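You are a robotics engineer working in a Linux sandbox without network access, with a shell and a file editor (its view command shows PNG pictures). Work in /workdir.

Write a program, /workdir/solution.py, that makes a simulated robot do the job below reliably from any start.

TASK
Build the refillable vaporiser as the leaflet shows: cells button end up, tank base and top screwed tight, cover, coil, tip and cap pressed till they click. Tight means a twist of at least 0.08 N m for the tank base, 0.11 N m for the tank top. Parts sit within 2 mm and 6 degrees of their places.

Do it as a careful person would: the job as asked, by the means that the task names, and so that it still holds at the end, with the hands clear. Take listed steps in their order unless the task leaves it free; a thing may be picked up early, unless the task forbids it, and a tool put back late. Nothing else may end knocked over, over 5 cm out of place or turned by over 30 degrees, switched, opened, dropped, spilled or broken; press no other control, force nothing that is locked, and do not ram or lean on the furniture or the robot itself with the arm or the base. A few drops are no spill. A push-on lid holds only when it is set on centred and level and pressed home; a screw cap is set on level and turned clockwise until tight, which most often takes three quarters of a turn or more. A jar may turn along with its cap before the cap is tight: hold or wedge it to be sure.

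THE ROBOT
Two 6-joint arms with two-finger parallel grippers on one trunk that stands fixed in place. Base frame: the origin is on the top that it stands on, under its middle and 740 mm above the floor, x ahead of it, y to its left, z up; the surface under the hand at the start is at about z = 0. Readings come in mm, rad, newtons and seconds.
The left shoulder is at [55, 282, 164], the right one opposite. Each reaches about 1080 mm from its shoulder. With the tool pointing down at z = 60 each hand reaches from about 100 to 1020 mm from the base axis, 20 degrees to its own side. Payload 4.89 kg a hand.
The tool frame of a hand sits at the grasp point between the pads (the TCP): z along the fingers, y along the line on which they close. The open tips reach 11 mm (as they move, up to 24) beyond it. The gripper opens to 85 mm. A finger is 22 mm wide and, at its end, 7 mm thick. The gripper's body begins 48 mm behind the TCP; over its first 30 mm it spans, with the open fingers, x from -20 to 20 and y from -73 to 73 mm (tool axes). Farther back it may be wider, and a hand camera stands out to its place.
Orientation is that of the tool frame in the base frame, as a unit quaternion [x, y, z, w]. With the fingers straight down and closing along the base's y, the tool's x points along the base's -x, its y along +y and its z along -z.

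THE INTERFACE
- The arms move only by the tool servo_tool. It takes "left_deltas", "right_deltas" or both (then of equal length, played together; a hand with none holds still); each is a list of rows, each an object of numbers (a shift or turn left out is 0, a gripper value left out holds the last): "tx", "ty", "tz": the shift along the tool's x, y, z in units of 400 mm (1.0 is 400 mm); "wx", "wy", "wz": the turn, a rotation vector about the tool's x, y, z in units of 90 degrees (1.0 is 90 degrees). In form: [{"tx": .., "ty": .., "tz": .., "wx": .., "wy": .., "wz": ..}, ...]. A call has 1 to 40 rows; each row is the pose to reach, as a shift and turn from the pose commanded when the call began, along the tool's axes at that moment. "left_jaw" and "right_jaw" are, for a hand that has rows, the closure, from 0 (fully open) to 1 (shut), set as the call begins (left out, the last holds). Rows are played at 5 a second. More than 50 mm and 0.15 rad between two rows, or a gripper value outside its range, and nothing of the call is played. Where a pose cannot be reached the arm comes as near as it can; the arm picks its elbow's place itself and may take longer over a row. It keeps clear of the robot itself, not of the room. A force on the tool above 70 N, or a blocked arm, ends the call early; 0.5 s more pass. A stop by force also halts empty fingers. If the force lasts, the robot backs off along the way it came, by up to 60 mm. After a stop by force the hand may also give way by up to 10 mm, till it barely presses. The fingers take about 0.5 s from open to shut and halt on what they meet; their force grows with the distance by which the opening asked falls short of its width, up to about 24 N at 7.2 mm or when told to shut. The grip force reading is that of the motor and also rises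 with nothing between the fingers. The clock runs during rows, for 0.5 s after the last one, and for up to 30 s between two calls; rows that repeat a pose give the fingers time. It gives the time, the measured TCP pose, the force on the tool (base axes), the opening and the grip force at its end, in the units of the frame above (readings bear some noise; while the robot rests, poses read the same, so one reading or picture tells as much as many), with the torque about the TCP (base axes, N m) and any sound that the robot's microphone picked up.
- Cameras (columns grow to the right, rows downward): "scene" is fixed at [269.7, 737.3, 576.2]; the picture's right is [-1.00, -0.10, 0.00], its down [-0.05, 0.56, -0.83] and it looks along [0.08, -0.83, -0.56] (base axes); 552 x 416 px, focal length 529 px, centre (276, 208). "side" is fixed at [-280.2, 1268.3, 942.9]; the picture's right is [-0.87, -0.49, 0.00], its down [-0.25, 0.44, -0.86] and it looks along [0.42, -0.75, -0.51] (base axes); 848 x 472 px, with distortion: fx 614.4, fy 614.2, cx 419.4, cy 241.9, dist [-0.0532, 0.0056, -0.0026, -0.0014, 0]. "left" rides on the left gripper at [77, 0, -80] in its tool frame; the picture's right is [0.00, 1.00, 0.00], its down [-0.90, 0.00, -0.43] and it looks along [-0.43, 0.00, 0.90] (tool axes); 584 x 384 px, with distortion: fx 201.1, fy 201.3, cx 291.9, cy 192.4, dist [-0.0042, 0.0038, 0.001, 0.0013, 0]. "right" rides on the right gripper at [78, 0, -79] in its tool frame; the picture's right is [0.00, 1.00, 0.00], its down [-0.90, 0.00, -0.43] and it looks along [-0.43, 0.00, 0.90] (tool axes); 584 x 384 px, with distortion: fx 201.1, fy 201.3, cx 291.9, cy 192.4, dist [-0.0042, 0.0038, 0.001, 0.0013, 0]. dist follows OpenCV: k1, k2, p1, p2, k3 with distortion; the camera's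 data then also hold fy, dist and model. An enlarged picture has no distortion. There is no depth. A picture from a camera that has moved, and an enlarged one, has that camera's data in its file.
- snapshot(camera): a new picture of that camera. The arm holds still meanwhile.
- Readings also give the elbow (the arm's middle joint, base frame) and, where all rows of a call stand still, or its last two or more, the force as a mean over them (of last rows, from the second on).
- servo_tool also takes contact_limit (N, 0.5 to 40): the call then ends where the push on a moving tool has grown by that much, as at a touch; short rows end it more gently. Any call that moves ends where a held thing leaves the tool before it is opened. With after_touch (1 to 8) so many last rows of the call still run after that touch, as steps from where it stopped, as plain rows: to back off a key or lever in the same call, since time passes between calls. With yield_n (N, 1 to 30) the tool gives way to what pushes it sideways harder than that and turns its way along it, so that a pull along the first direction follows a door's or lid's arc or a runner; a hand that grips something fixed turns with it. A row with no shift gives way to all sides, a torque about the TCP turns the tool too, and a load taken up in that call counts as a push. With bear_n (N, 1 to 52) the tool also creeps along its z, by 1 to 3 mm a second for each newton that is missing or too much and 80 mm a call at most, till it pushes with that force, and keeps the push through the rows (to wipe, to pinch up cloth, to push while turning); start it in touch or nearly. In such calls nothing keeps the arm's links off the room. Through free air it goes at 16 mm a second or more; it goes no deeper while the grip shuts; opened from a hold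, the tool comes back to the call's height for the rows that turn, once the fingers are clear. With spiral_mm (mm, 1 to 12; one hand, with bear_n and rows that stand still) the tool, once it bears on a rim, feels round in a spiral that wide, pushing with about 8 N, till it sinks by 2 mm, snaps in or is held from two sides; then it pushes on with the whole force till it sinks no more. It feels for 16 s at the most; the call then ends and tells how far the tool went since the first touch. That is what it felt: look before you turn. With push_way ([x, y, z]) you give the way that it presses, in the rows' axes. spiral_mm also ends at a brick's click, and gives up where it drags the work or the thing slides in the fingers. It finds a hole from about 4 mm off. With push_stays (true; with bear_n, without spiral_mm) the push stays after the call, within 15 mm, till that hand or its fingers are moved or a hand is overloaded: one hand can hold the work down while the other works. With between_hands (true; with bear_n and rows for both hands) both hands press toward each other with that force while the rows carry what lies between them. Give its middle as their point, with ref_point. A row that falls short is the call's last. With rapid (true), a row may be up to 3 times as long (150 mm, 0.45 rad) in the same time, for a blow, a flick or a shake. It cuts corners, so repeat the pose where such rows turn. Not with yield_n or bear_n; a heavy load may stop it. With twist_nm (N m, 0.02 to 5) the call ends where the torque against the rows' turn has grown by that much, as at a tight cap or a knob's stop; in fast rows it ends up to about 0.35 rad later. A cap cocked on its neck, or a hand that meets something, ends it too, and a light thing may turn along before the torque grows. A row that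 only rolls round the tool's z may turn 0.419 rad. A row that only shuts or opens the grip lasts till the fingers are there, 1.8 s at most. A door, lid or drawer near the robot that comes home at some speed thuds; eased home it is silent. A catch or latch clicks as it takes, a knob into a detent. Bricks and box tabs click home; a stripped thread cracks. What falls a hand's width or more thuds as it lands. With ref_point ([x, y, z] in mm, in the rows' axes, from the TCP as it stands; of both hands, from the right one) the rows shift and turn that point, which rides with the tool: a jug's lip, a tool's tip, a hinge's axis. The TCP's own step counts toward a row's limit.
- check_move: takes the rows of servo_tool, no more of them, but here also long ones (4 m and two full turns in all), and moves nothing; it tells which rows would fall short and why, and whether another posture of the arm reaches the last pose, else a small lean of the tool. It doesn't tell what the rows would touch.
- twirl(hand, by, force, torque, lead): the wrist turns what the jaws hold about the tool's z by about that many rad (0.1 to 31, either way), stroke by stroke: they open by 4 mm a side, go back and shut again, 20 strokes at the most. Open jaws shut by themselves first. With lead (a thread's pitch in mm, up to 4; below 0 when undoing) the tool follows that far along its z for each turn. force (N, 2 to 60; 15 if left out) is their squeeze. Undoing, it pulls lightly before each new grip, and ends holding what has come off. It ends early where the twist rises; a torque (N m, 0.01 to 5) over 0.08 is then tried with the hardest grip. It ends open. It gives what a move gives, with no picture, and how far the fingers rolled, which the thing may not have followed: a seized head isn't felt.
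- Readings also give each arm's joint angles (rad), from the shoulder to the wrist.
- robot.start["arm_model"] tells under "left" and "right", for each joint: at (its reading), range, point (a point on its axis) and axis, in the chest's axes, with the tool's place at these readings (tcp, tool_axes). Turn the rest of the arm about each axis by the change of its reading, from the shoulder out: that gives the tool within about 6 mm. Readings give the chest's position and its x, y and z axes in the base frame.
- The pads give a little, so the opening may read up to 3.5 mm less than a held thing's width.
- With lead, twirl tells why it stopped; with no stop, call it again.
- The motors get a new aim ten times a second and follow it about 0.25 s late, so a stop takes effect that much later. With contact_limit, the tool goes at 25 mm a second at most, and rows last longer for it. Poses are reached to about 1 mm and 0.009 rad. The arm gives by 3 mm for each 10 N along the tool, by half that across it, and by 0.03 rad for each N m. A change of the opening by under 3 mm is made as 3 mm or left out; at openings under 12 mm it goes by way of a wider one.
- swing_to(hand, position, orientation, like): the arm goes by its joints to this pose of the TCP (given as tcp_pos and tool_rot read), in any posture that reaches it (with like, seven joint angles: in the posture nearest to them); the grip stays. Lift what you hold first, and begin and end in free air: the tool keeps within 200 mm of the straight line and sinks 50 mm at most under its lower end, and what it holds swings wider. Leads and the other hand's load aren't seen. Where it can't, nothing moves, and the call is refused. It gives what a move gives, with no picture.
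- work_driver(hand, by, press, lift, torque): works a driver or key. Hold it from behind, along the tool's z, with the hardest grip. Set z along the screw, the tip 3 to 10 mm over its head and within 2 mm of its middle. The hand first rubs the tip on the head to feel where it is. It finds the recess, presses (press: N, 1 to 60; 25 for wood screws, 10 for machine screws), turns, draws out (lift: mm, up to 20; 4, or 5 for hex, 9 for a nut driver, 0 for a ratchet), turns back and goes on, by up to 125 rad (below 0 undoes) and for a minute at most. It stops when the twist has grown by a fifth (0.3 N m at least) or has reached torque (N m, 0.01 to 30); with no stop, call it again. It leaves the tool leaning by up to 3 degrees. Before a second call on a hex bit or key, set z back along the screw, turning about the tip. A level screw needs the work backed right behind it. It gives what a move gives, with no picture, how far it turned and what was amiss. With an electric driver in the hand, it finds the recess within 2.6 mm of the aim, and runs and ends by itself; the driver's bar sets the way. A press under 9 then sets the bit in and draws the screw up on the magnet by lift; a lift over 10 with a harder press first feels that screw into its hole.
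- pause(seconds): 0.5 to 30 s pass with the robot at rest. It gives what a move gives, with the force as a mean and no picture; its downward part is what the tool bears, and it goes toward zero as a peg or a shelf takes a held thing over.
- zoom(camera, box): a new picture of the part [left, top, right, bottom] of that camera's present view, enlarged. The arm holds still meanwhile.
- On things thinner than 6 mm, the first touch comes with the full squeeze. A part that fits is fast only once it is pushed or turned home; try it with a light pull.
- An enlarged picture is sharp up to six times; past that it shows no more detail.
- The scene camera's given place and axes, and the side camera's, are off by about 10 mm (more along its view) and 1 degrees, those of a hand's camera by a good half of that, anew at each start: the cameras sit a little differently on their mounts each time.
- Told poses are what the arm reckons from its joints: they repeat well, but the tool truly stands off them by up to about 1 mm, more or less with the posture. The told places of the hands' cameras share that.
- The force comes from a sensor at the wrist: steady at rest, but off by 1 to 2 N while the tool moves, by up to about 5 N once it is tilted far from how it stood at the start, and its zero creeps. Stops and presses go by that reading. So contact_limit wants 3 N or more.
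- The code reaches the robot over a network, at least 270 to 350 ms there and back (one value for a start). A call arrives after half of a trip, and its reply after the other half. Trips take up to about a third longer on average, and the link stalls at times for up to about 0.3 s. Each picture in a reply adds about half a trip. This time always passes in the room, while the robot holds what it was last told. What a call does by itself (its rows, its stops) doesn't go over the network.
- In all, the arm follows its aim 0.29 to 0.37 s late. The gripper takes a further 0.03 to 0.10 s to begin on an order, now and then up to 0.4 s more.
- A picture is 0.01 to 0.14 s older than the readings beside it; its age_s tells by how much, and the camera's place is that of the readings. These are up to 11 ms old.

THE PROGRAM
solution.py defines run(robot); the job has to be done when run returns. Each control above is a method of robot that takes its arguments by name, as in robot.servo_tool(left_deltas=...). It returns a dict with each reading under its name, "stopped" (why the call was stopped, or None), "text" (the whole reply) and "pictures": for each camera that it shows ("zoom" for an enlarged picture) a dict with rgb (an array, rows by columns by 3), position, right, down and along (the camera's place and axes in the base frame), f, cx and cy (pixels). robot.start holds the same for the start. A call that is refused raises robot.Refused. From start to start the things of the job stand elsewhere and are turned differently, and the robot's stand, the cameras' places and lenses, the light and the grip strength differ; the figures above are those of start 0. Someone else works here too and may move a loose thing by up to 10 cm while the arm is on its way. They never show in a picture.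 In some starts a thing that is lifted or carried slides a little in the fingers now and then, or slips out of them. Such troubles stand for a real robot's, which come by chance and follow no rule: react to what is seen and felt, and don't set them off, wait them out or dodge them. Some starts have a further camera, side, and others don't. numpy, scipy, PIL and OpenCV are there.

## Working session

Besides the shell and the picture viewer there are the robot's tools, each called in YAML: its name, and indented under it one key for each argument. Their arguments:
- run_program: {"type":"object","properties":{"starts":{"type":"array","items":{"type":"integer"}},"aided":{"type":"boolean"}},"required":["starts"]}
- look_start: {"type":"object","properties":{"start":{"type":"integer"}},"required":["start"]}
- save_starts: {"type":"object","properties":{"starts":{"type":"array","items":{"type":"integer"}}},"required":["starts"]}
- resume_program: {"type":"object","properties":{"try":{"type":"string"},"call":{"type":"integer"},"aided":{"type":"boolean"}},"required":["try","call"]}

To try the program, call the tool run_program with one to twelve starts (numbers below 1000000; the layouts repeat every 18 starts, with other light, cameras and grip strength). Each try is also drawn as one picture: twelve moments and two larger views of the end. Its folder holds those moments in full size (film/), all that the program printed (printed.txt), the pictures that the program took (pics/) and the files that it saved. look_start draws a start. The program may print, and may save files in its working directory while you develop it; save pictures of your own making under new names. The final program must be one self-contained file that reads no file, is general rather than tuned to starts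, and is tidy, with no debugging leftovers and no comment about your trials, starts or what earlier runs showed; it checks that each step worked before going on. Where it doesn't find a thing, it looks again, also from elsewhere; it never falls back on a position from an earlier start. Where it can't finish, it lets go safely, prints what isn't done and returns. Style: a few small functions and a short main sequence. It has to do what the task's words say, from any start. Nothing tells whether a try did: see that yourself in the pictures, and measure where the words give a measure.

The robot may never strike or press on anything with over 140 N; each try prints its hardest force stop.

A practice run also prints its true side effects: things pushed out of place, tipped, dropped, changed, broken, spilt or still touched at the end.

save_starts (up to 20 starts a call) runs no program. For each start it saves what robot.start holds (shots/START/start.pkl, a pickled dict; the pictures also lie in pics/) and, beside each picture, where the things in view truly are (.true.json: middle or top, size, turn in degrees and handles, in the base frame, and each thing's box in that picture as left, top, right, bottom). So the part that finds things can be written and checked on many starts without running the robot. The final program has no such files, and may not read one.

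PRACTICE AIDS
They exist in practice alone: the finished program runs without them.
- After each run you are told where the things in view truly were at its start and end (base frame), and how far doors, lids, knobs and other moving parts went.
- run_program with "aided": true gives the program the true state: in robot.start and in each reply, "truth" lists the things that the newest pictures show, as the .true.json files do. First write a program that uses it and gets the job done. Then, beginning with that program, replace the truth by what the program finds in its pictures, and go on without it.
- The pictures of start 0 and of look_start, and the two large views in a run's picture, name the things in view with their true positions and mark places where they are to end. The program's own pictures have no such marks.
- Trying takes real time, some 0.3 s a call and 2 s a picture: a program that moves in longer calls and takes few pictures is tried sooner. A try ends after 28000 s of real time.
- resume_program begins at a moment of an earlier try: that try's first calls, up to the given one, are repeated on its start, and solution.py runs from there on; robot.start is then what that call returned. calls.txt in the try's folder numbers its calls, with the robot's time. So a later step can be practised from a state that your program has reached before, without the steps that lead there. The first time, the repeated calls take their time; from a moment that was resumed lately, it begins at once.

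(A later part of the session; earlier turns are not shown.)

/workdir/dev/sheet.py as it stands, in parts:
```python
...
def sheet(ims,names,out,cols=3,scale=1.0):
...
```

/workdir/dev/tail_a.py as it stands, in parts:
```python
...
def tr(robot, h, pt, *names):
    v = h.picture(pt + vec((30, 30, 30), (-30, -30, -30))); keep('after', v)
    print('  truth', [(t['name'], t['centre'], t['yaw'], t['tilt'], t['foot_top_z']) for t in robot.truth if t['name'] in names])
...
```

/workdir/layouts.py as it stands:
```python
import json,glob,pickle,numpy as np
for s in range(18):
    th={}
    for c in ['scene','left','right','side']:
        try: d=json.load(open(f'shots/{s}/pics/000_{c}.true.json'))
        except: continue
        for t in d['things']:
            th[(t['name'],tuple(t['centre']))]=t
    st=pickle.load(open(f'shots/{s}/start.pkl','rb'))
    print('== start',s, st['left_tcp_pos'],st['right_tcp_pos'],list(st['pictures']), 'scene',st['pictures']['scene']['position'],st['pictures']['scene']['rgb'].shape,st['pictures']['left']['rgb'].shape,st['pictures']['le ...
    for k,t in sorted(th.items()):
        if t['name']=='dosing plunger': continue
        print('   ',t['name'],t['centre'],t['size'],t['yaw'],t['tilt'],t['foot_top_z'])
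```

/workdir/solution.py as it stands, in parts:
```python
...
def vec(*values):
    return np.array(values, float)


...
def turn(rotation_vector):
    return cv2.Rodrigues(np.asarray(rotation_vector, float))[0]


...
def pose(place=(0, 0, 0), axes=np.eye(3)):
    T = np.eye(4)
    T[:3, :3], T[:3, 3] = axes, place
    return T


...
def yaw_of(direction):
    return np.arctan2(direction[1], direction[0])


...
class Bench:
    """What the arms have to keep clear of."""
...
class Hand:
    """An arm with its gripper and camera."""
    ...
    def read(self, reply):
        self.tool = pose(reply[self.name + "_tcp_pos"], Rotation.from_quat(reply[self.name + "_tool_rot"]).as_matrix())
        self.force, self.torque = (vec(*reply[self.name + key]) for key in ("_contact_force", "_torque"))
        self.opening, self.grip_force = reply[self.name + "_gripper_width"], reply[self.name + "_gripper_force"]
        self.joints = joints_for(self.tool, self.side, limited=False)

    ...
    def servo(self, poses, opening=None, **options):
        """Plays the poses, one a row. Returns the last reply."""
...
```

```bash
cd /workdir && cat dev/dbg.py dev/tail_a.py dev/x1.py
```

```text
import pickle, time, re
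np.set_printoptions(precision=2, suppress=True, linewidth=200)
PICS = {}
def keep(name, view, items=()):
    im = view.rgb[:, :, ::-1].copy()
    for pieces, T in items:
        for q in view.trace(pieces, inv(view.camera) @ T)[1]:
            x, y = np.round(q).astype(int)
            if 0 <= x < im.shape[1] and 0 <= y < im.shape[0]: im[y, x] = (255, 0, 255)
    cv2.imwrite(f'k{len(PICS):03d}_{name}.jpg'.replace(' ', '_'), im, [1, 92])
    PICS[f'{len(PICS)}_{name}'] = dict(rgb=view.rgb, f=view.focal, cx=view.centre[0] + .5, cy=view.centre[1] + .5, tool=view.tool, mount=view.hand.mount, opening=view.opening, hand=view.hand.name, items=[T for _, T in items])
def dump(): pickle.dump(PICS, open('pics.pkl', 'wb'))
def extra(reply):
    keys = r'^(t|left_|right_|chest)'
    return ' | '.join(l for l in reply['text'].split('\n') if not re.match(r'^(t:|left_|right_|chest)', l))
class Logged:
    def __init__(s, robot): s.r = robot; s.start = robot.start; s.Refused = robot.Refused; s.n = 0; s.truth = robot.start.get('truth'); s.loud = True
    def __getattr__(s, name):
        def call(**k):
            r = getattr(s.r, name)(**k); s.n += 1
            if r.get('truth'): s.truth = r['truth']
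            if name in ('zoom', 'snapshot'): return r
            if name == 'check_move': print('   check', r['text']); return r
            h = k.get('hand') or ('left' if 'left_deltas' in k else 'right' if 'right_deltas' in k else s.h); s.h = h
            opts = {a: (round(b, 3) if isinstance(b, float) else b) for a, b in k.items() if not a.endswith('deltas')}
            e = extra(r)
            if s.loud or e or set(opts) - {h + '_jaw'}:
                print(f"   #{s.n} t{r['t']} {h[0]} {name[:5]}{len(k.get(h + '_deltas', []))}", opts or '', 'p', r[h + '_tcp_pos'], 'F', r[h + '_contact_force'], 'T', r[h + '_torque'], 'w', r[h + '_gripper_width'], r[h + '_gripper_force'], e[:330])
            return r
        return call
TRUTH_NAME = {'body': 'vaporiser body', 'first cell': 'battery cell', 'second cell': 'battery cell', 'cover': 'cell cover', 'coil': 'heating coil', 'tube': 'tank tube'}
def seed(robot):
    bench = Bench(); kit = {p.name: p for p in make_kit()}; bench.parts = list(kit.values())
    T = robot.truth
    for p in kit.values():
        ts = [t for t in T if t['name'] == TRUTH_NAME.get(p.name, p.name)]
        t = ts[-1 if p.name == 'second cell' else 0]
        R = turn(t['yaw'] * DEG * Z) @ turn(t['tilt'] * DEG * Y)
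        p.place = pose(vec(*t['centre']) - R @ p.middle, R)
    ax, ay = 334, -79
    boxes = [((ax - 20, ay - 85, 0), (ax + 20, ay + 35, 3)), ((ax + 40, ay - 110, 0), (ax + 80, ay + 60, 14)), ((ax + 30, ay + 255, 0), (ax + 68, ay + 360, 24)), ((ax + 30, ay + 450, 0), (ax + 70, ay + 600, 122))]
    bench.clutter = np.vstack([Block(*b).skin() for b in boxes])
    bench.right_wall, bench.back_wall = ay - 455, ax + 400
    bench.board_edge[:] = 2000; bench.board_edge[(bench.rows > -175) & (bench.rows < 900)] = 512
    L, R = Hand(robot, 'left', bench), Hand(robot, 'right', bench); L.other, R.other = R, L
    return bench, kit, L, R
def box_of(pieces, T, margin):
    P = carry(T, np.vstack([p.skin() for p in pieces]))
    return np.vstack([P[::7] + d for d in margin * np.vstack([np.eye(3), -np.eye(3)])])
def park(h): h.travel(arm_spheres(vec(0, -.25, 1.45, 1.2, 1.57, 0), h.side)[1][0])
def cal(h, kit, yaws):
    s, a = kit['seal ring'], kit['air ring']
    pieces = a.pieces + [s.pieces[0].raised(vec(0, -52, 0))]; g = pose(a.place[:3, 3]); g[2, 3] = 14
    views = []
    for yaw, pitch, dist, sl in [(0, 0, 200, 0), (0, 20, 200, 25), (1, 0, 200, 0), (1, 0, 190, 35), (2, 0, 190, 35), (2, 0, 200, 0)]:
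        h.travel(h.viewpoint(g[:3, 3] - 26 * Y, heading(yaws[yaw] * DEG, pitch * DEG), dist, sl * DEG))
        views.append(h.picture(box_of(pieces, g, 14)))
    place, apart = calibrate(h, views, pieces, g)
    print('cal', h.name, (inv(NOMINAL_MOUNT) @ h.mount)[:3, 3], place[:3, 3], vec(*apart))
    print('MOUNT', h.name, h.mount.tolist())
STAND = (3, 3, .7, 1e-6, 1e-6, .1)
def measure(h, name, pieces, T, yaw, top, dist=150, slants=(0, 28)):
    views = []
    for sl in slants:
        h.travel(h.viewpoint(top, heading(yaw), dist, sl * DEG))
        views.append(h.picture(box_of(pieces, T, 6)))
    T1, s1 = search(views, pieces, [T], 4)
    T2, s2 = fit(views, pieces, T1, STAND, carry(inv(T), top))
    print('measure', name, T[:3, 3], '->', T2[:3, 3], 'yaw', round(yaw_of(T2[:3, 0]) / DEG, 1), round(s1, 2), round(s2, 2))
    for v in views: keep(name, v, [(pieces, T2)])
    return T2
def settle(h, goal):
    for i in range(4):
        err = goal[:3, 3] - h.tool[:3, 3]
        if norm(err[:2]) < .35: break
        h.servo([shifted(h.aim, err * (.7 if i else 1))] * 2)
    print('   settle', i, goal[:3, 3] - h.tool[:3, 3], rotation_vector(goal[:3, :3] @ h.tool[:3, :3].T) * 1000)
def pick(h, p, yaw):
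    p.place = measure(h, p.name, p.pieces, p.place, yaw, carry(p.place, Z * p.height))
    if not p.round: yaw += (yaw_of(p.place[:3, 0]) - yaw + np.pi / 2) % np.pi - np.pi / 2
    g = pose(carry(p.place, Z * (p.grip + fingertip(p.width))), heading(yaw))
    h.travel(shifted(g, Z * (p.height - p.grip + 30)), p.width + 12)
    h.line(g, 15); settle(h, g)
    h.jaws(p.width - p.squeeze)
    h.held, h.hold, p.place = p, inv(h.tool) @ p.place, None
    h.hold[1, 3] = 0
    h.line(shifted(g, Z * 45), 12)
def inhand(h):
    p = h.held; T = h.tool @ h.hold
    v = h.picture(box_of(p.pieces, T, 4))
    T2, s = fit([v], p.pieces, T, (1, 1, 1, .01, .05, .02), p.middle, h.tool)
    print('inhand', p.name, h.hold[:3, 3], '->', (inv(h.tool) @ T2)[:3, 3], (inv(h.tool) @ T2)[:3, 2] / DEG, round(s, 2))
    keep('hand ' + p.name, v, [(p.pieces, T2)])
def stack(kit, done): return kit['body'].pieces + [q.raised(kit[n].seat) for n in done for q in kit[n].pieces]
def over(h, kit, done, yaw, lift):
    b, p = kit['body'], h.held
    b.place = measure(h, 'stack', stack(kit, done), b.place, yaw, carry(b.place, p.seat * (1, 1, 0) + Z * max([76] + [kit[n].seat[2] + kit[n].height for n in done])), 175)
    for n in done: kit[n].place = b.place @ pose(kit[n].seat)
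    yaw += (yaw_of(b.place[:3, 0]) - yaw + np.pi / 2) % np.pi - np.pi / 2
    R = heading(yaw); g = pose(carry(b.place, p.seat) - R @ h.hold[:3, 3], R)
    h.travel(shifted(g, Z * (lift + 25))); inhand(h)
    h.line(shifted(g, Z * lift), 15); settle(h, shifted(g, Z * lift))
    return g
def report(h, g, tag): print('  >>', tag, 'off', h.tool[:3, 3] - g[:3, 3], 'F', h.force)
def letgo(h, extra_=10):
    p = h.held; h.jaws(p.width + extra_); p.place = h.tool @ h.hold; h.held = None
    h.line(shifted(h.tool, Z * 45), 15)
def tr(robot, h, pt, *names):
    v = h.picture(pt + vec((30, 30, 30), (-30, -30, -30))); keep('after', v)
    print('  truth', [(t['name'], t['centre'], t['yaw'], t['tilt'], t['foot_top_z']) for t in robot.truth if t['name'] in names])
def run(robot):
    robot = Logged(robot)
    try: go(robot)
    finally: dump()
def go(robot):
    bench, kit, L, R = seed(robot); h = L
    park(R); cal(L, kit, [0, -80, -160])
    done = []; yaw = -58 * DEG
    for n in ['first cell', 'second cell']:
        pick(h, kit[n], -60 * DEG)
        g = over(h, kit, done, yaw, 60)
        h.line(shifted(g, -2 * Z), 10, contact_limit=4); report(h, g, 'down')
        letgo(h, 8); done.append(n); tr(robot, h, carry(kit['body'].place, kit[n].seat + 60 * Z), 'battery cell', 'vaporiser body')
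    pick(h, kit['cover'], -86 * DEG)
    g = over(h, kit, done, yaw, 19)
    h.line(shifted(g, -2 * Z), 10, contact_limit=4); report(h, g, 'down')
    for f in (10, 20, 30):
        r = h.servo([h.aim] * 10, bear_n=f); report(h, g, f)
        if 'click' in r['text']: break
    h.line(shifted(h.tool, Z * .5)); report(h, g, 'relax')
    letgo(h, 8); done.append('cover'); tr(robot, h, carry(kit['body'].place, 76 * Z), 'cell cover', 'vaporiser body')
    p = kit['tank base']
    for pitch, sl in [(35, 35), (20, 25)]:
        h.travel(h.viewpoint(carry(p.place, p.middle), heading(-80 * DEG, pitch * DEG), 190, sl * DEG)); keep('base side', h.picture(box_of(p.pieces, p.place, 3)), [(p.pieces, p.place)])
    pick(h, p, -60 * DEG)
    g = over(h, kit, done, yaw, 9)
    h.line(shifted(g, -2 * Z), 5, contact_limit=4); report(h, g, 'down')
    print('roll', h.joints)
```

```bash
cd /workdir && cat runs/007_start2/printed.txt | cut -c1-420; ls runs/007_start2
```

```text
   #1 t3.7 r servo14  p [419.5, -285.8, 475.9] F [0.4, -0.1, -0.4] T [0.02, 0.05, -0.01] w 85.3 0.1 right joints allow a turn about the tool's z of: [2.967, -2.967]
   #2 t8.4 l servo19  p [411.3, -105.1, 134.2] F [0.3, 0.3, 0.1] T [-0.04, 0.06, 0.0] w 85.3 0.1 left joints allow a turn about the tool's z of: [3.84, -2.269]
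   #4 t11.0 l servo6  p [292.5, -105.2, 106.4] F [-0.9, 0.0, 0.3] T [0.01, -0.1, 0.02] w 85.3 0.0 left joints allow a turn about the tool's z of: [4.014, -1.92]
   #6 t15.1 l servo13  p [347.2, -181.0, 134.1] F [0.0, 0.3, -0.5] T [-0.05, 0.02, 0.01] w 85.3 0.0 left joints allow a turn about the tool's z of: [2.443, -3.491]
   #8 t17.7 l servo6  p [328.2, -73.9, 90.1] F [0.1, -0.2, -0.1] T [0.02, 0.01, 0.01] w 85.3 0.0 left joints allow a turn about the tool's z of: [2.443, -3.491]
   #10 t21.8 l servo13  p [364.0, -94.3, 89.8] F [-0.6, 0.5, -0.2] T [-0.09, -0.06, 0.01] w 85.3 0.1 left joints allow a turn about the tool's z of: [1.047, -4.887]
   #12 t25.0 l servo9  p [261.8, -131.3, 133.8] F [0.3, 0.2, -0.2] T [-0.02, 0.05, 0.01] w 85.3 0.0 left joints allow a turn about the tool's z of: [1.222, -4.712]
cal left [2.73 1.73 3.88] [334.31 -79.    14.95] [0.19 0.09 0.15 0.4  0.1  0.14]
MOUNT left [[-0.00863278441908728, -0.9010968478056021, -0.43353194335363715, 73.76897002875317], [0.9999407044966815, -0.004901110770323684, -0.009724536179024718, 2.727346003607795], [0.00663796082044082, -0.4335901866832606, 0.901085727047167, -77.2404063479533], [0.0, 0.0, 0.0, 1.0]]
   #14 t31.5 l servo18  p [307.3, 134.7, 137.6] F [0.1, -0.5, -0.3] T [0.08, 0.01, 0.01] w 85.3 0.0 left joints allow a turn about the tool's z of: [2.443, -3.491]
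   #16 t33.9 l servo5  p [272.0, 196.0, 120.5] F [0.1, -0.3, 0.0] T [0.04, 0.02, 0.01] w 85.3 0.0 left joints allow a turn about the tool's z of: [2.269, -3.665]
measure first cell [272.  200.    0.5] -> [271.9  199.88   1.5 ] yaw 114.9 0.54 0.58
   #18 t35.8 l servo2 {'left_jaw': 0.647} p [273.1, 199.5, 120.3] F [0.0, -0.4, -0.1] T [0.03, 0.01, 0.0] w 29.6 0.0 left joints allow a turn about the tool's z of: [2.269, -3.665]
   #19 t37.5 l servo4  p [272.1, 200.0, 77.4] F [0.2, -0.4, 0.2] T [0.06, 0.05, 0.01] w 29.6 0.1 left joints allow a turn about the tool's z of: [2.269, -3.665]
   settle 0 [-0.2  -0.12  0.5 ] [-0.73  2.73 -1.71]
   #20 t39.0 l servo2 {'left_jaw': 0.894} p [272.1, 200.0, 77.5] F [0.3, -0.6, 0.2] T [0.08, 0.03, 0.01] w 18.1 33.8 left joints allow a turn about the tool's z of: [2.269, -3.665]
   #21 t40.9 l servo5  p [272.0, 200.1, 123.2] F [0.0, -0.1, -1.2] T [0.0, 0.0, 0.0] w 18.1 34.1 left joints allow a turn about the tool's z of: [2.269, -3.665]
   #22 t43.2 l servo7  p [277.9, 71.2, 173.9] F [-0.3, 0.0, -0.9] T [-0.02, -0.02, 0.0] w 18.1 34.1 left joints allow a turn about the tool's z of: [2.618, -3.316]
   #24 t45.7 l servo5  p [234.4, 141.7, 153.1] F [-0.2, -0.1, -0.1] T [0.0, -0.01, 0.01] w 18.1 33.6 left joints allow a turn about the tool's z of: [2.618, -3.491]
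measure stack [256. 112.   0.] -> [256.41 112.48   0.21] yaw -57.9 0.57 0.63
   #26 t47.6 l servo2  p [242.2, 136.1, 164.6] F [-0.1, 0.4, -1.2] T [-0.07, 0.0, -0.01] w 18.1 33.6 left joints allow a turn about the tool's z of: [2.618, -3.491]
inhand first cell [ 0.05  0.   76.  ] -> [ 0.64 -0.7  75.27] [  0.05   1.2  -57.28] 0.78
   #28 t49.6 l servo3  p [241.4, 136.1, 139.8] F [0.4, -0.2, -0.6] T [0.02, 0.08, 0.01] w 18.1 33.4 left joints allow a turn about the tool's z of: [2.618, -3.491]
   settle 0 [ 0.17  0.06 -0.58] [-1.75  0.97  4.18]
   #29 t53.1 l servo8 {'contact_limit': 4} p [241.8, 136.2, 84.2] F [0.0, -0.2, -0.2] T [0.01, 0.01, 0.01] w 18.1 33.6 left joints allow a turn about the tool's z of: [2.618, -3.491] | stopped in row 8 (left hand): the force on the tool changed by as much as was asked; the commanded pose now lies on the row's line, as far along as the tool got
  >> down off [0.23 0.04 4.98] F [ 0.  -0.2 -0.2]
   #30 t54.6 l servo2 {'left_jaw': 0.694} p [241.8, 136.2, 84.2] F [0.1, 0.0, 0.3] T [-0.01, 0.03, 0.0] w 26.9 0.1 left joints allow a turn about the tool's z of: [2.618, -3.491]
   #31 t56.3 l servo4  p [241.4, 136.3, 129.0] F [-0.1, 0.2, -0.4] T [-0.02, 0.0, 0.0] w 26.9 0.1 left joints allow a turn about the tool's z of: [2.618, -3.491]
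  truth [('vaporiser body', [256.0, 112.0, 38.0], -58.0, 0, [0.0, 76.0]), ('battery cell', [241.0, 136.0, 39.0], 116.0, 0, [6.0, 71.0]), ('battery cell', [408.0, 95.0, 33.0], -95.0, 0, [0.0, 65.0])]
   #33 t59.5 l servo9  p [442.8, 30.3, 138.5] F [0.3, -0.2, 0.3] T [0.01, 0.07, 0.0] w 26.9 0.0 left joints allow a turn about the tool's z of: [2.443, -3.491]
   #35 t61.7 l servo4  p [407.6, 91.3, 120.9] F [0.0, -0.5, -0.2] T [0.06, 0.02, 0.01] w 26.9 0.1 left joints allow a turn about the tool's z of: [2.443, -3.491]
measure second cell [408.   95.    0.5] -> [408.59  95.37   0.8 ] yaw -95.2 0.51 0.5
   #37 t63.6 l servo2 {'left_jaw': 0.647} p [408.3, 94.9, 120.8] F [-0.1, -0.1, -0.4] T [0.0, 0.0, 0.01] w 29.6 0.2 left joints allow a turn about the tool's z of: [2.443, -3.491]
   #38 t65.2 l servo4  p [408.6, 95.3, 77.2] F [0.3, -0.1, 0.1] T [0.01, 0.06, 0.02] w 29.6 0.1 left joints allow a turn about the tool's z of: [2.443, -3.491]
   settle 0 [-0.01  0.07  0.  ] [0.   0.   0.03]
   #39 t66.8 l servo2 {'left_jaw': 0.894} p [408.6, 95.4, 77.4] F [0.7, -0.2, 0.8] T [0.04, 0.1, 0.02] w 18.1 32.8 left joints allow a turn about the tool's z of: [2.443, -3.491]
   #40 t68.7 l servo5  p [408.2, 95.6, 122.7] F [0.3, -0.5, -1.1] T [0.06, 0.06, -0.01] w 18.1 32.9 left joints allow a turn about the tool's z of: [2.443, -3.491]
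   #41 t71.0 l servo7  p [290.6, 52.2, 174.3] F [0.1, 0.2, -0.7] T [-0.02, 0.03, 0.0] w 18.1 33.2 left joints allow a turn about the tool's z of: [2.618, -3.316]
   #43 t73.6 l servo6  p [247.5, 121.6, 153.5] F [0.6, -0.6, -0.6] T [0.08, 0.1, 0.02] w 18.1 33.3 left joints allow a turn about the tool's z of: [2.618, -3.316]
measure stack [256.41 112.48   0.21] -> [256.23 112.29   0.2 ] yaw -58.1 0.59 0.53
   #45 t75.6 l servo2  p [253.8, 116.2, 164.8] F [-0.3, -0.1, -0.5] T [0.0, -0.02, 0.0] w 18.1 32.8 left joints allow a turn about the tool's z of: [2.618, -3.316]
inhand second cell [-0.02  0.   76.6 ] -> [ 0.77 -0.46 75.12] [  0.05   0.98 -57.29] 0.79
   #47 t77.6 l servo3  p [253.9, 116.3, 139.8] F [0.0, 0.2, -0.4] T [-0.02, 0.03, 0.01] w 18.1 32.6 left joints allow a turn about the tool's z of: [2.618, -3.316]
   settle 0 [-0.06 -0.18 -0.  ] [ 0.    0.   -3.18]
   #48 t81.1 l servo8 {'contact_limit': 4} p [254.4, 116.0, 84.3] F [0.0, -0.3, 1.1] T [0.04, 0.0, 0.01] w 18.1 33.0 left joints allow a turn about the tool's z of: [2.618, -3.316] | stopped in row 8 (left hand): the force on the tool changed by as much as was asked; the commanded pose now lies on the row's line, as far along as the tool got
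  >> down off [ 0.56 -0.12  4.5 ] F [ 0.  -0.3  1.1]
   #49 t82.6 l servo2 {'left_jaw': 0.694} p [254.4, 116.0, 84.3] F [-0.1, -0.4, 0.1] T [0.05, 0.0, 0.01] w 26.0 0.1 left joints allow a turn about the tool's z of: [2.618, -3.316]
   #50 t84.6 l servo5  p [253.9, 116.0, 129.4] F [-0.5, -0.1, -0.2] T [0.01, -0.06, -0.01] w 26.0 0.1 left joints allow a turn about the tool's z of: [2.618, -3.316]
  truth [('vaporiser body', [256.0, 112.0, 38.0], -58.0, 0, [0.0, 76.0]), ('battery cell', [241.0, 136.0, 39.0], 116.0, 0, [6.0, 71.0]), ('battery cell', [254.0, 116.0, 39.0], -92.0, 0, [6.0, 71.0])]
   #52 t88.3 l servo11  p [449.8, -85.7, 88.4] F [0.0, -0.1, -0.4] T [0.0, 0.0, 0.0] w 26.0 0.0 left joints allow a turn about the tool's z of: [2.269, -3.84]
   #54 t90.7 l servo5  p [444.2, -15.2, 70.3] F [0.3, -0.3, -0.3] T [0.04, 0.05, 0.01] w 26.0 0.1 left joints allow a turn about the tool's z of: [2.094, -3.84]
measure cover [447.  -12.    0.3] -> [447.91 -12.33  -0.08] yaw 93.7 0.66 0.79
   #56 t92.5 l servo2 {'left_jaw': 0.482} p [447.6, -12.8, 69.1] F [-0.2, -0.2, 0.3] T [0.01, -0.01, 0.0] w 44.1 0.1 left joints allow a turn about the tool's z of: [2.094, -3.84]
   #57 t94.2 l servo4  p [448.4, -12.4, 27.1] F [0.1, -0.1, 0.1] T [0.01, 0.03, 0.01] w 44.1 0.1 left joints allow a turn about the tool's z of: [2.094, -3.84]
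   #58 t95.5 l servo2  p [447.3, -12.6, 28.2] F [0.5, 0.1, -0.2] T [-0.02, 0.09, 0.01] w 44.1 0.0 left joints allow a turn about the tool's z of: [2.094, -3.84]
   #59 t96.8 l servo2  p [448.4, -12.5, 27.0] F [-0.4, -0.4, 0.0] T [0.05, -0.04, 0.01] w 44.1 0.0 left joints allow a turn about the tool's z of: [2.094, -3.84]
   #60 t98.1 l servo2  p [447.0, -11.8, 27.0] F [0.1, -0.2, 0.2] T [0.02, 0.02, 0.01] w 44.1 0.1 left joints allow a turn about the tool's z of: [2.094, -3.84]
   #61 t99.4 l servo2  p [448.2, -12.4, 27.8] F [0.0, 0.0, -0.3] T [0.0, 0.01, 0.01] w 44.1 0.1 left joints allow a turn about the tool's z of: [2.094, -3.84]
   settle 3 [-0.29  0.07 -0.31] [-2.83 -0.09 -2.56]
   #62 t100.9 l servo2 {'left_jaw': 0.729} p [448.2, -12.4, 27.8] F [-0.3, 0.2, 0.3] T [-0.02, -0.02, 0.01] w 31.9 36.1 left joints allow a turn about the tool's z of: [2.094, -3.84]
   #63 t103.1 l servo5  p [447.9, -12.2, 72.2] F [-0.6, -0.8, -0.6] T [0.1, -0.07, -0.01] w 31.9 36.5 left joints allow a turn about the tool's z of: [2.094, -3.84]
   #64 t105.7 l servo8  p [284.2, 63.2, 174.0] F [0.1, -0.1, 0.0] T [0.02, 0.03, -0.01] w 31.9 36.3 left joints allow a turn about the tool's z of: [2.618, -3.316]
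   #66 t108.3 l servo6  p [240.5, 132.3, 153.4] F [-0.1, -0.5, -0.3] T [0.07, 0.0, 0.01] w 31.9 36.9 left joints allow a turn about the tool's z of: [2.618, -3.316]
measure stack [256.23 112.29   0.2 ] -> [256.36 112.26   0.13] yaw -57.8 0.49 0.48
   #68 t110.3 l servo2  p [247.3, 126.9, 132.1] F [-0.1, -0.2, -0.1] T [0.02, 0.01, 0.03] w 31.9 36.4 left joints allow a turn about the tool's z of: [2.618, -3.316]
inhand cover [ 0.01  0.   27.88] -> [-1.18  0.46 29.02] [  1.15  -0.25 -57.28] 0.66
   #70 t112.3 l servo3  p [247.6, 126.4, 107.6] F [-0.1, 0.4, -0.4] T [-0.07, 0.0, 0.02] w 31.9 36.3 left joints allow a turn about the tool's z of: [2.618, -3.316]
   settle 0 [-0.02 -0.17 -0.59] [ 4.47 -0.18  2.64]
   #71 t114.3 l servo4 {'contact_limit': 4} p [247.4, 126.2, 89.5] F [-0.8, 0.2, 1.4] T [-0.05, -0.12, 0.02] w 31.9 37.0 left joints allow a turn about the tool's z of: [2.618, -3.316] | stopped in row 4 (left hand): the force on the tool changed by as much as was asked; the commanded pose now lies on the row's line, as far along as the tool got
  >> down off [-0.18 -0.03  1.49] F [-0.8  0.2  1.4]
   #72 t117.2 l servo10 {'bear_n': 10} p [248.5, 126.0, 89.0] F [-2.1, 1.3, 10.8] T [0.0, 0.0, 0.03] w 31.9 36.8 left joints allow a turn about the tool's z of: [2.618, -3.316]
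  >> 10 off [ 0.92 -0.23  0.99] F [-2.1  1.3 10.8]
   #73 t120.1 l servo10 {'bear_n': 20} p [247.9, 126.0, 88.2] F [-4.3, 3.4, 19.9] T [0.12, 0.1, 0.01] w 31.9 36.6 left joints allow a turn about the tool's z of: [2.618, -3.316] | heard: snap
  >> 20 off [ 0.32 -0.23  0.19] F [-4.3  3.4 19.9]
   #74 t123.0 l servo10 {'bear_n': 30} p [248.1, 126.0, 88.1] F [-6.4, 2.5, 30.8] T [0.12, 0.12, 0.0] w 31.9 35.6 left joints allow a turn about the tool's z of: [2.618, -3.316]
  >> 30 off [ 0.52 -0.23  0.09] F [-6.4  2.5 30.8]
   #75 t124.3 l servo2  p [248.2, 126.0, 88.1] F [-5.4, 1.6, 27.9] T [0.13, 0.15, -0.01] w 31.9 36.6 left joints allow a turn about the tool's z of: [2.618, -3.316]
  >> relax off [ 0.62 -0.23  0.09] F [-5.4  1.6 27.9]
   #76 t126.2 l servo2 {'left_jaw': 0.529} p [248.1, 126.0, 88.2] F [0.1, 0.3, -0.6] T [-0.05, 0.03, 0.01] w 39.9 0.0 left joints allow a turn about the tool's z of: [2.618, -3.316]
   #77 t127.9 l servo4  p [247.6, 126.2, 122.4] F [0.4, 0.2, -1.0] T [-0.03, 0.09, -0.01] w 39.9 0.1 left joints allow a turn about the tool's z of: [2.618, -3.316]
  truth [('vaporiser body', [256.0, 112.0, 38.0], -58.0, 0, [0.0, 76.0]), ('cell cover', [248.0, 126.0, 68.0], 122.0, 0, [60.0, 76.0])]
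   #79 t131.5 l servo11  p [337.6, -147.4, 58.5] F [-0.3, 4.9, -1.4] T [-0.69, -0.06, -0.07] w 39.9 0.0 left joints allow a turn about the tool's z of: [2.443, -3.491]
   #81 t133.8 l servo4  p [343.3, -182.0, 102.7] F [0.1, 2.4, -1.8] T [-0.41, 0.01, -0.04] w 39.9 0.1 left joints allow a turn about the tool's z of: [2.443, -3.491]
   #83 t136.2 l servo5  p [387.4, -285.1, 102.9] F [-0.2, 0.1, -0.4] T [-0.02, 0.0, 0.01] w 39.9 0.1 left joints allow a turn about the tool's z of: [2.967, -3.142]
   #85 t138.3 l servo4  p [352.5, -224.0, 85.6] F [0.1, -0.1, -0.4] T [0.01, 0.02, 0.01] w 39.9 0.0 left joints allow a turn about the tool's z of: [2.967, -3.142]
measure tank base [ 353.   -220.     -0.25] -> [ 352.88 -220.55    0.79] yaw -71.4 0.36 0.38
   #87 t140.3 l servo2 {'left_jaw': 0.506} p [353.5, -220.4, 84.8] F [-0.3, 0.0, -0.3] T [-0.01, -0.03, 0.0] w 43.3 0.1 left joints allow a turn about the tool's z of: [2.967, -3.142]
   #88 t142.2 l servo5  p [353.6, -220.7, 31.6] F [-0.1, 0.4, 0.1] T [-0.06, 0.02, 0.02] w 42.8 0.2 left joints allow a turn about the tool's z of: [2.967, -3.142]
   #89 t143.5 l servo2  p [352.0, -220.2, 31.7] F [-0.3, 0.3, -0.5] T [-0.04, -0.01, 0.02] w 43.3 0.0 left joints allow a turn about the tool's z of: [2.967, -3.142]
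   #90 t144.8 l servo2  p [352.4, -221.1, 31.6] F [-0.4, 0.2, -0.4] T [-0.03, -0.03, 0.01] w 43.3 0.0 left joints allow a turn about the tool's z of: [2.967, -3.142]
   #91 t146.1 l servo2  p [353.4, -220.9, 31.4] F [-0.5, 0.1, -0.2] T [-0.02, -0.04, 0.02] w 43.3 0.1 left joints allow a turn about the tool's z of: [2.967, -3.142]
   #92 t147.4 l servo2  p [353.0, -219.8, 31.7] F [-0.3, 0.3, 0.0] T [-0.05, -0.03, 0.02] w 43.3 0.1 left joints allow a turn about the tool's z of: [2.967, -3.142]
   settle 3 [-0.12 -0.75 -0.17] [-1.   -1.73 -4.44]
   #93 t149.5 l servo2 {'left_jaw': 0.753} p [353.1, -219.9, 31.6] F [-0.4, 0.1, 0.0] T [-0.01, -0.05, 0.02] w 29.6 44.0 left joints allow a turn about the tool's z of: [2.967, -3.142]
   #94 t151.4 l servo5  p [353.0, -220.3, 76.3] F [0.3, 0.0, -1.1] T [0.01, 0.06, 0.01] w 29.6 44.1 left joints allow a turn about the tool's z of: [2.967, -3.142]
   #95 t154.4 l servo10  p [306.8, 26.5, 173.3] F [-0.1, -0.5, -1.2] T [0.06, -0.01, 0.01] w 29.6 44.1 left joints allow a turn about the tool's z of: [2.618, -3.316]
   #97 t157.0 l servo6  p [263.4, 96.3, 152.7] F [0.0, -0.6, -0.5] T [0.09, 0.03, 0.03] w 29.6 43.9 left joints allow a turn about the tool's z of: [2.618, -3.316]
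measure stack [256.36 112.26   0.13] -> [256.92 112.18   0.12] yaw -58.1 0.64 0.66
   #99 t159.1 l servo2  p [270.3, 90.6, 134.8] F [-0.6, -0.2, -0.1] T [0.02, -0.05, 0.02] w 29.6 43.8 left joints allow a turn about the tool's z of: [2.618, -3.316]
inhand tank base [-0.5   0.   30.81] -> [-0.38  0.15 29.83] [  1.04  -0.04 -57.29] 0.4
   #101 t161.3 l servo3  p [269.8, 91.1, 110.3] F [0.1, -0.8, -0.7] T [0.1, 0.04, 0.03] w 29.6 44.6 left joints allow a turn about the tool's z of: [2.618, -3.316]
   #102 t162.8 l servo2  p [270.2, 90.3, 110.1] F [0.1, 0.1, -0.8] T [-0.02, 0.04, 0.02] w 29.6 44.8 left joints allow a turn about the tool's z of: [2.618, -3.316]
   #103 t164.1 l servo2  p [271.5, 90.6, 111.0] F [-0.1, -0.4, -1.0] T [0.03, 0.01, 0.02] w 29.6 44.6 left joints allow a turn about the tool's z of: [2.618, -3.316]
   #104 t165.4 l servo2  p [270.0, 91.2, 110.4] F [0.2, 0.0, -1.2] T [0.0, 0.04, 0.02] w 29.6 44.6 left joints allow a turn about the tool's z of: [2.618, -3.316]
   #105 t166.7 l servo2  p [270.4, 90.0, 110.4] F [0.0, 0.0, -1.4] T [0.0, 0.04, 0.02] w 29.6 44.1 left joints allow a turn about the tool's z of: [2.618, -3.316]
   settle 3 [-0.11  0.7   0.03] [ 0.97  1.75 -6.22]
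   #106 t168.1 l servo4 {'contact_limit': 4} p [270.6, 90.6, 106.5] F [-0.6, 0.8, 0.2] T [0.07, -0.01, 0.01] w 29.6 44.3 left joints allow a turn about the tool's z of: [2.618, -3.316] | stopped in row 3 (left hand): the force on the tool changed by as much as was asked; the commanded pose now lies on the row's line, as far along as the tool got
  >> down off [ 0.31 -0.1   5.07] F [-0.6  0.8  0.2]
roll [ 0.65 -0.1   2.33  2.22  1.57 -0.36]
calls.txt
film
film.png
k000_first_cell.jpg
k001_first_cell.jpg
k002_stack.jpg
k003_stack.jpg
k004_hand_first_cell.jpg
k005_after.jpg
k006_second_cell.jpg
k007_second_cell.jpg
k008_stack.jpg
k009_stack.jpg
k010_hand_second_cell.jpg
k011_after.jpg
k012_cover.jpg
k013_cover.jpg
k014_stack.jpg
k015_stack.jpg
k016_hand_cover.jpg
k017_after.jpg
k018_base_side.jpg
k019_base_side.jpg
k020_tank_base.jpg
k021_tank_base.jpg
k022_stack.jpg
k023_stack.jpg
k024_hand_tank_base.jpg
pics
pics.pkl
printed.txt
solution.py
```

```bash
cd /workdir && cat dev/sheet.py; python3 layouts.py | head -60
```

```text
import sys,pickle,numpy as np,cv2
def sheet(ims,names,out,cols=3,scale=1.0):
    H=max(i.shape[0] for i in ims); W=max(i.shape[1] for i in ims)
    tiles=[]
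    for im,n in zip(ims,names):
        t=np.zeros((H,W,3),np.uint8); t[:im.shape[0],:im.shape[1]]=im
        if scale!=1: t=cv2.resize(t,None,fx=scale,fy=scale,interpolation=cv2.INTER_AREA)
        cv2.putText(t,str(n),(5,16),0,0.55,(0,255,255),1); tiles.append(t)
    while len(tiles)%cols: tiles.append(np.zeros_like(tiles[0]))
    cv2.imwrite(out,np.vstack([np.hstack(tiles[i:i+cols]) for i in range(0,len(tiles),cols)]))
if __name__=='__main__':
    p=pickle.load(open(sys.argv[1],'rb')); a,b=int(sys.argv[2]),int(sys.argv[3])
    ks=list(p)[a:b]
    sheet([p[k]['rgb'][:,:,::-1] for k in ks],ks,sys.argv[4],int(sys.argv[5]) if len(sys.argv)>5 else 3,float(sys.argv[6]) if len(sys.argv)>6 else 1)
== start 0 [490.9, 271.7, 360.0] [461.8, -109.7, 374.4] ['scene', 'right', 'left', 'side'] scene [269.7 737.3 576.2] (416, 552, 3) (384, 584, 3) 201.1 [-0.0, 0.2, 164.1]
    air ring [334.0, -79.0, 17.0] [31.0, 31.0, 7.0] -89.0 1 [13.0, 21.0]
    battery cell [287.0, 39.0, 33.0] [18.0, 18.0, 65.0] -77.0 0 [0.0, 65.0]
    battery cell [327.0, 284.0, 33.0] [18.0, 18.0, 65.0] 132.0 0 [0.0, 65.0]
    cell cover [447.0, 291.0, 8.0] [51.0, 32.0, 16.0] -8.0 0 [0.0, 16.0]
    drip tip [105.0, -83.0, 8.0] [15.0, 15.0, 22.0] 130.0 90 [0.0, 15.0]
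    dust cap [233.0, -22.0, 7.0] [21.0, 21.0, 14.0] 60.0 0 [0.0, 14.0]
    heating coil [405.0, 29.0, 6.0] [12.0, 12.0, 27.0] -63.0 90 [0.0, 12.0]
    leaflet [618.0, 68.0, 133.0] [420.0, 193.0, 265.0] -94.0 0 [0.0, 265.0]
    seal ring [334.0, -131.0, 16.0] [29.0, 29.0, 4.0] -90.0 0 [14.0, 18.0]
    tank base [245.0, -107.0, 15.0] [30.0, 30.0, 30.0] 160.0 0 [0.0, 31.0]
    tank top [467.0, -205.0, 12.0] [30.0, 30.0, 24.0] 139.0 0 [0.0, 24.0]
    tank tube [252.0, 110.0, 13.0] [28.0, 28.0, 26.0] 132.0 0 [0.0, 26.0]
    vaporiser body [365.0, 113.0, 38.0] [84.0, 32.0, 76.0] 58.0 0 [0.0, 76.0]
== start 1 [622.2, 356.9, 279.2] [540.7, -149.1, 296.0] ['scene', 'right', 'left', 'side'] scene [ 84.3 770.3 673.8] (416, 552, 3) (384, 584, 3) 201.1 [0.0, 0.1, 164.0]
    air ring [334.0, -79.0, 17.0] [31.0, 31.0, 7.0] -90.0 0 [14.0, 21.0]
    battery cell [329.0, 11.0, 33.0] [18.0, 18.0, 65.0] 93.0 0 [0.0, 65.0]
    battery cell [425.0, 213.0, 33.0] [18.0, 18.0, 65.0] -91.0 0 [0.0, 65.0]
    cell cover [214.0, 199.0, 8.0] [51.0, 32.0, 16.0] -77.0 0 [0.0, 16.0]
    drip tip [234.0, 15.0, 8.0] [15.0, 15.0, 22.0] -9.0 90 [0.0, 15.0]
    dust cap [269.0, -71.0, 7.0] [21.0, 21.0, 14.0] -162.0 0 [0.0, 14.0]
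    heating coil [290.0, 100.0, 6.0] [12.0, 12.0, 27.0] 17.0 90 [0.0, 12.0]
    leaflet [594.0, 117.0, 133.0] [420.0, 193.0, 265.0] -86.0 0 [0.0, 265.0]
    seal ring [334.0, -131.0, 16.0] [29.0, 29.0, 4.0] -90.0 0 [14.0, 18.0]
    tank base [376.0, -287.0, 15.0] [30.0, 30.0, 30.0] -95.0 0 [0.0, 31.0]
    tank top [429.0, 10.0, 12.0] [30.0, 30.0, 24.0] -152.0 0 [0.0, 24.0]
    tank tube [470.0, -156.0, 13.0] [28.0, 28.0, 26.0] 4.0 0 [0.0, 26.0]
    vaporiser body [407.0, 107.0, 38.0] [84.0, 32.0, 76.0] 155.0 0 [0.0, 76.0]
== start 2 [621.3, 224.8, 276.0] [622.7, -333.9, 323.1] ['scene', 'right', 'left', 'side'] scene [239.3 672.4 665.6] (416, 552, 3) (384, 584, 3) 201.1 [0.1, 0.1, 163.9]
    air ring [334.0, -79.0, 17.0] [31.0, 31.0, 7.0] -90.0 0 [14.0, 21.0]
    battery cell [272.0, 200.0, 33.0] [18.0, 18.0, 65.0] 115.0 0 [0.0, 65.0]
    battery cell [408.0, 95.0, 33.0] [18.0, 18.0, 65.0] -95.0 0 [0.0, 65.0]
    cell cover [447.0, -12.0, 8.0] [51.0, 32.0, 16.0] 94.0 0 [0.0, 16.0]
    drip tip [364.0, 141.0, 8.0] [15.0, 15.0, 22.0] -123.0 90 [0.0, 15.0]
    dust cap [274.0, -237.0, 7.0] [21.0, 21.0, 14.0] 28.0 0 [0.0, 14.0]
    heating coil [300.0, 27.0, 6.0] [12.0, 12.0, 27.0] -60.0 90 [0.0, 12.0]
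    leaflet [614.0, 41.0, 133.0] [420.0, 193.0, 265.0] -89.0 0 [0.0, 265.0]
    seal ring [334.0, -131.0, 16.0] [29.0, 29.0, 4.0] -90.0 0 [14.0, 18.0]
    tank base [353.0, -220.0, 15.0] [30.0, 30.0, 30.0] -71.0 0 [0.0, 31.0]
    tank top [574.0, -209.0, 12.0] [30.0, 30.0, 24.0] -86.0 0 [0.0, 24.0]
    tank tube [470.0, 67.0, 13.0] [28.0, 28.0, 26.0] -39.0 0 [0.0, 26.0]
    vaporiser body [256.0, 112.0, 38.0] [84.0, 32.0, 76.0] -58.0 0 [0.0, 76.0]
== start 3 [642.8, 388.5, 328.1] [516.9, -217.5, 358.6] ['scene', 'right', 'left', 'side'] scene [-98.8   4.8 824.1] (416, 552, 3) (384, 584, 3) 201.1 [0.1, -0.1, 164.1]
    air ring [334.0, -179.0, 17.0] [31.0, 31.0, 7.0] -90.0 0 [14.0, 21.0]
    battery cell [371.0, -109.0, 33.0] [18.0, 18.0, 65.0] 137.0 0 [0.0, 65.0]
    battery cell [468.0, 135.0, 33.0] [18.0, 18.0, 65.0] 92.0 0 [0.0, 65.0]
    cell cover [289.0, 217.0, 8.0] [51.0, 32.0, 16.0] -134.0 0 [0.0, 16.0]
    drip tip [234.0, -217.0, 8.0] [15.0, 15.0, 22.0] 50.0 90 [0.0, 15.0]
    dust cap [285.0, -34.0, 7.0] [21.0, 21.0, 14.0] 38.0 0 [0.0, 14.0]
    heating coil [166.0, -203.0, 6.0] [12.0, 12.0, 27.0] 15.0 90 [0.0, 12.0]
    leaflet [608.0, 565.0, 133.0] [420.0, 193.0, 265.0] -90.0 0 [0.0, 265.0]
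    seal ring [334.0, -231.0, 16.0] [29.0, 29.0, 4.0] -90.0 0 [14.0, 18.0]
    tank base [304.0, 138.0, 15.0] [30.0, 30.0, 30.0] -164.0 0 [0.0, 31.0]
    tank top [479.0, 81.0, 12.0] [30.0, 30.0, 24.0] 163.0 0 [0.0, 24.0]
    tank tube [323.0, -371.0, 13.0] [28.0, 28.0, 26.0] -66.0 0 [0.0, 26.0]
    vaporiser body [365.0, -15.0, 38.0] [84.0, 32.0, 76.0] -148.0 0 [0.0, 76.0]
== start 4 [466.5, 84.3, 371.4] [587.8, -380.9, 354.2] ['scene', 'right', 'left', 'side'] scene [ -8.9 695.7 627.2] (416, 552, 3) (384, 584, 3) 201.1 [-0.2, -0.0, 164.0]
    air ring [284.0, -129.0, 17.0] [31.0, 31.0, 7.0] -90.0 0 [14.0, 21.0]
    battery cell [252.0, 212.0, 33.0] [18.0, 18.0, 65.0] 112.0 0 [0.0, 65.0]
    battery cell [278.0, 0.0, 33.0] [18.0, 18.0, 65.0] -154.0 0 [0.0, 65.0]Traceback (most recent call last):
  File "/workdir/layouts.py", line 13, in <module>
    print('   ',t['name'],t['centre'],t['size'],t['yaw'],t['tilt'],t['foot_top_z'])
    ~~~~~^^^^^^^^^^^^^^^^^^^^^^^^^^^^^^^^^^^^^^^^^^^^^^^^^^^^^^^^^^^^^^^^^^^^^^^^^^
BrokenPipeError: [Errno 32] Broken pipe
```

```bash
cd /workdir && cat > dev/ks.py <<'EOF'
import sys,glob,cv2
sys.path.insert(0,'/workdir/dev')
from sheet import sheet
d=sys.argv[1]; out=sys.argv[2]; cols=int(sys.argv[3]); scale=float(sys.argv[4]); ids=sys.argv[5:]
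fs=[]
for i in ids:
    if '-' in i:
        a,b=map(int,i.split('-')); r=range(a,b+1)
    else: r=[int(i)]
    for k in r: fs+=sorted(glob.glob(f'{d}/k{k:03d}_*.jpg'))
sheet([cv2.imread(f) for f in fs],[f.split('/')[-1][1:-4] for f in fs],out,cols,scale)
EOF
python3 dev/ks.py runs/007_start2 pics/a.png 3 1 18 19 20 21 22 23 24 16 4
```

```text
(no output)
```

View /workdir/pics/a.png

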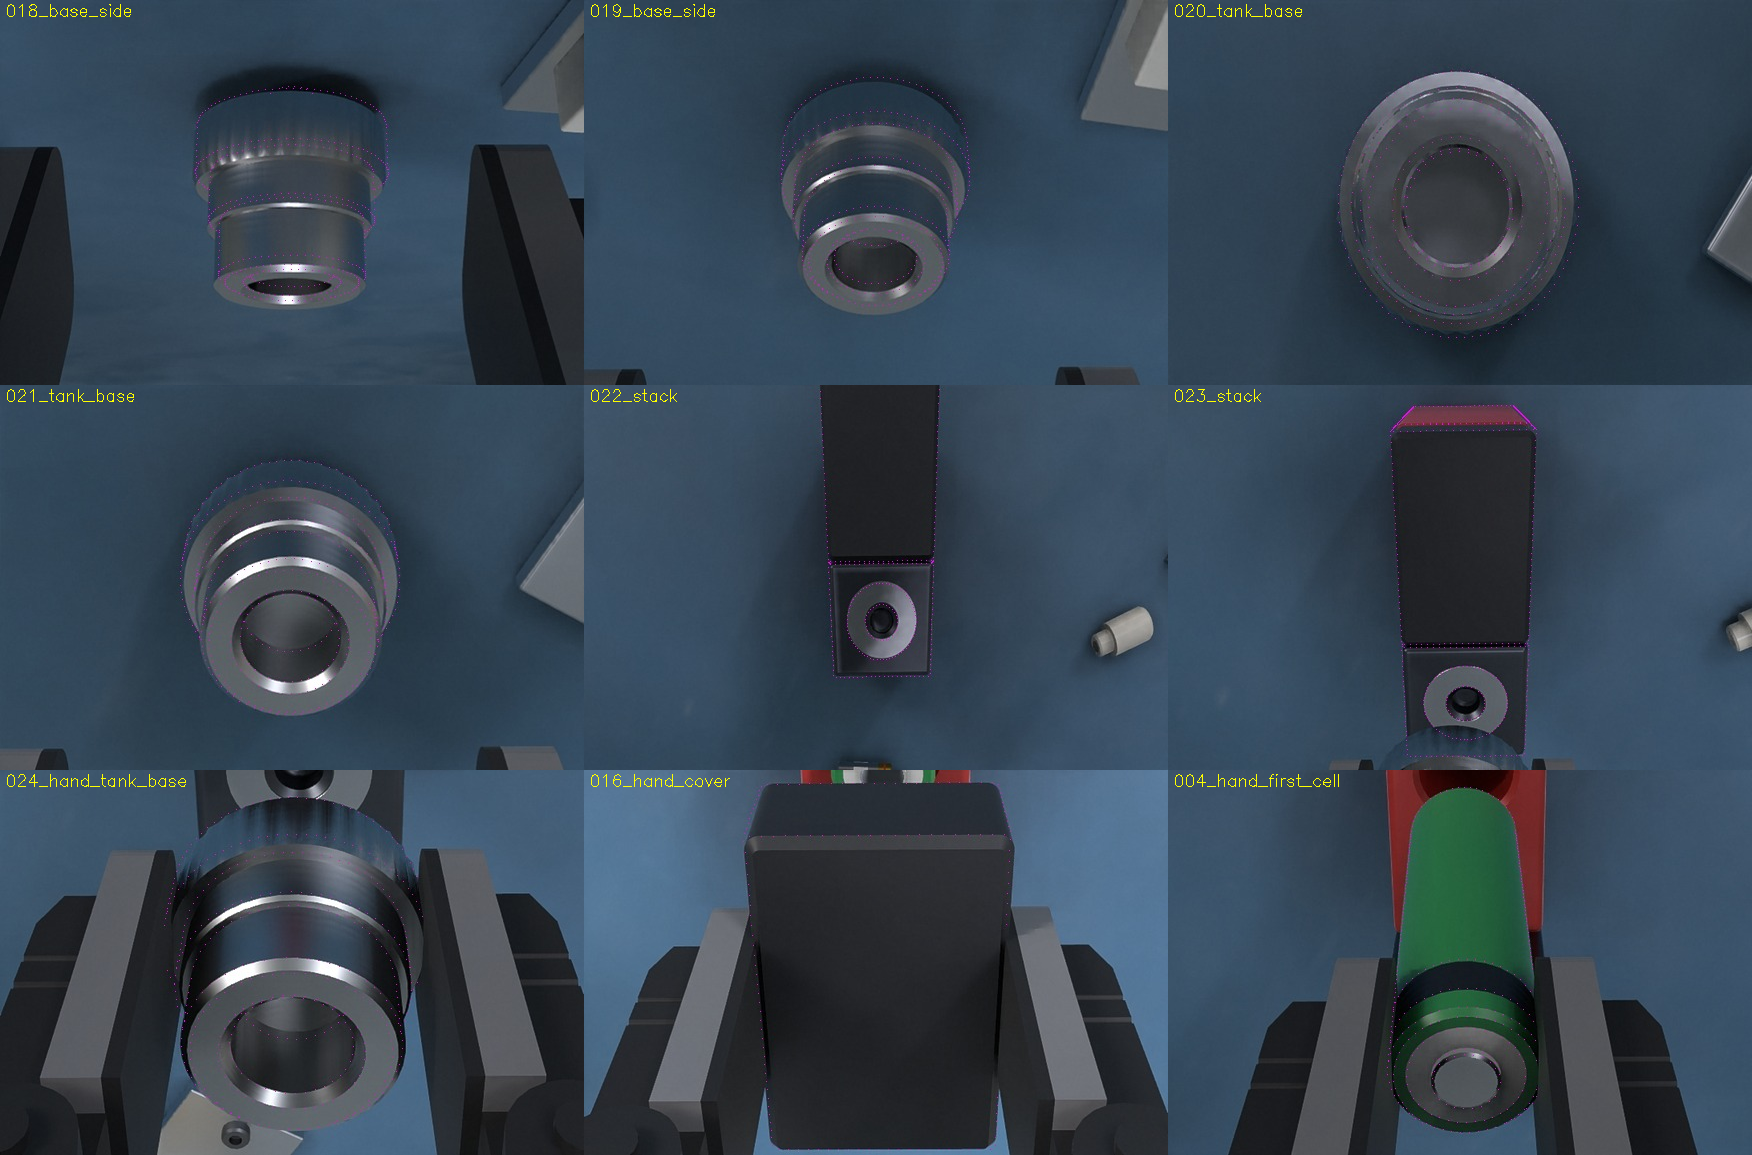

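```bash
cd /workdir && sed -n 70,80p runs/007_start2/calls.txt | cut -c1-300
python3 - <<'EOF'
import re
s=open('dev/dbg.py').read()
s=s.replace("""r'^(t:|left_|right_|chest)', l))""","""r'^(t:|left_|right_|chest|(left|right) joints allow)', l))""")
open('dev/dbg.py','w').write(s)
EOF
cat > dev/x2.py <<'EOF'
MOUNT_L = np.array([[-0.00863278441908728, -0.9010968478056021, -0.43353194335363715, 73.76897002875317], [0.9999407044966815, -0.004901110770323684, -0.009724536179024718, 2.727346003607795], [0.00663796082044082, -0.4335901866832606, 0.901085727047167, -77.2404063479533], [0.0, 0.0, 0.0, 1.0]])
def spin(h, by, step=.1, **o):
    n = int(abs(by) / step + .5)
    return h.servo([h.aim @ pose((0, 0, 0), turn(Z * by * k / n)) for k in range(1, n + 1)], **o)
def go(robot):
    bench = Bench(); L, R = Hand(robot, 'left', bench), Hand(robot, 'right', bench); L.other, R.other = R, L
    h = L; h.mount = MOUNT_L
    pt = vec(270, 90.5, 76)
    tr(robot, h, pt, 'tank base', 'vaporiser body')
    r = h.servo([h.aim] * 6, bear_n=5); print(r['text'])
    for i in range(4):
        r = spin(h, .6, bear_n=10, twist_nm=.2); print('roll', h.joints[5], 'yaw', yaw_of(h.tool[:3, 1]))
        tr(robot, h, pt, 'tank base', 'vaporiser body')
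        if r['stopped']: break
    print(r['text'])
EOF
cat src/*.py dev/dbg.py dev/tail_a.py dev/x2.py > solution.py
```

```text
70 112.3 s servo_tool
71 114.3 s servo_tool
72 117.2 s servo_tool
73 120.1 s servo_tool
74 123.0 s servo_tool
75 124.3 s servo_tool
76 126.2 s servo_tool
77 127.9 s servo_tool
78 128.2 s zoom
79 131.5 s servo_tool
80 131.8 s zoom
```

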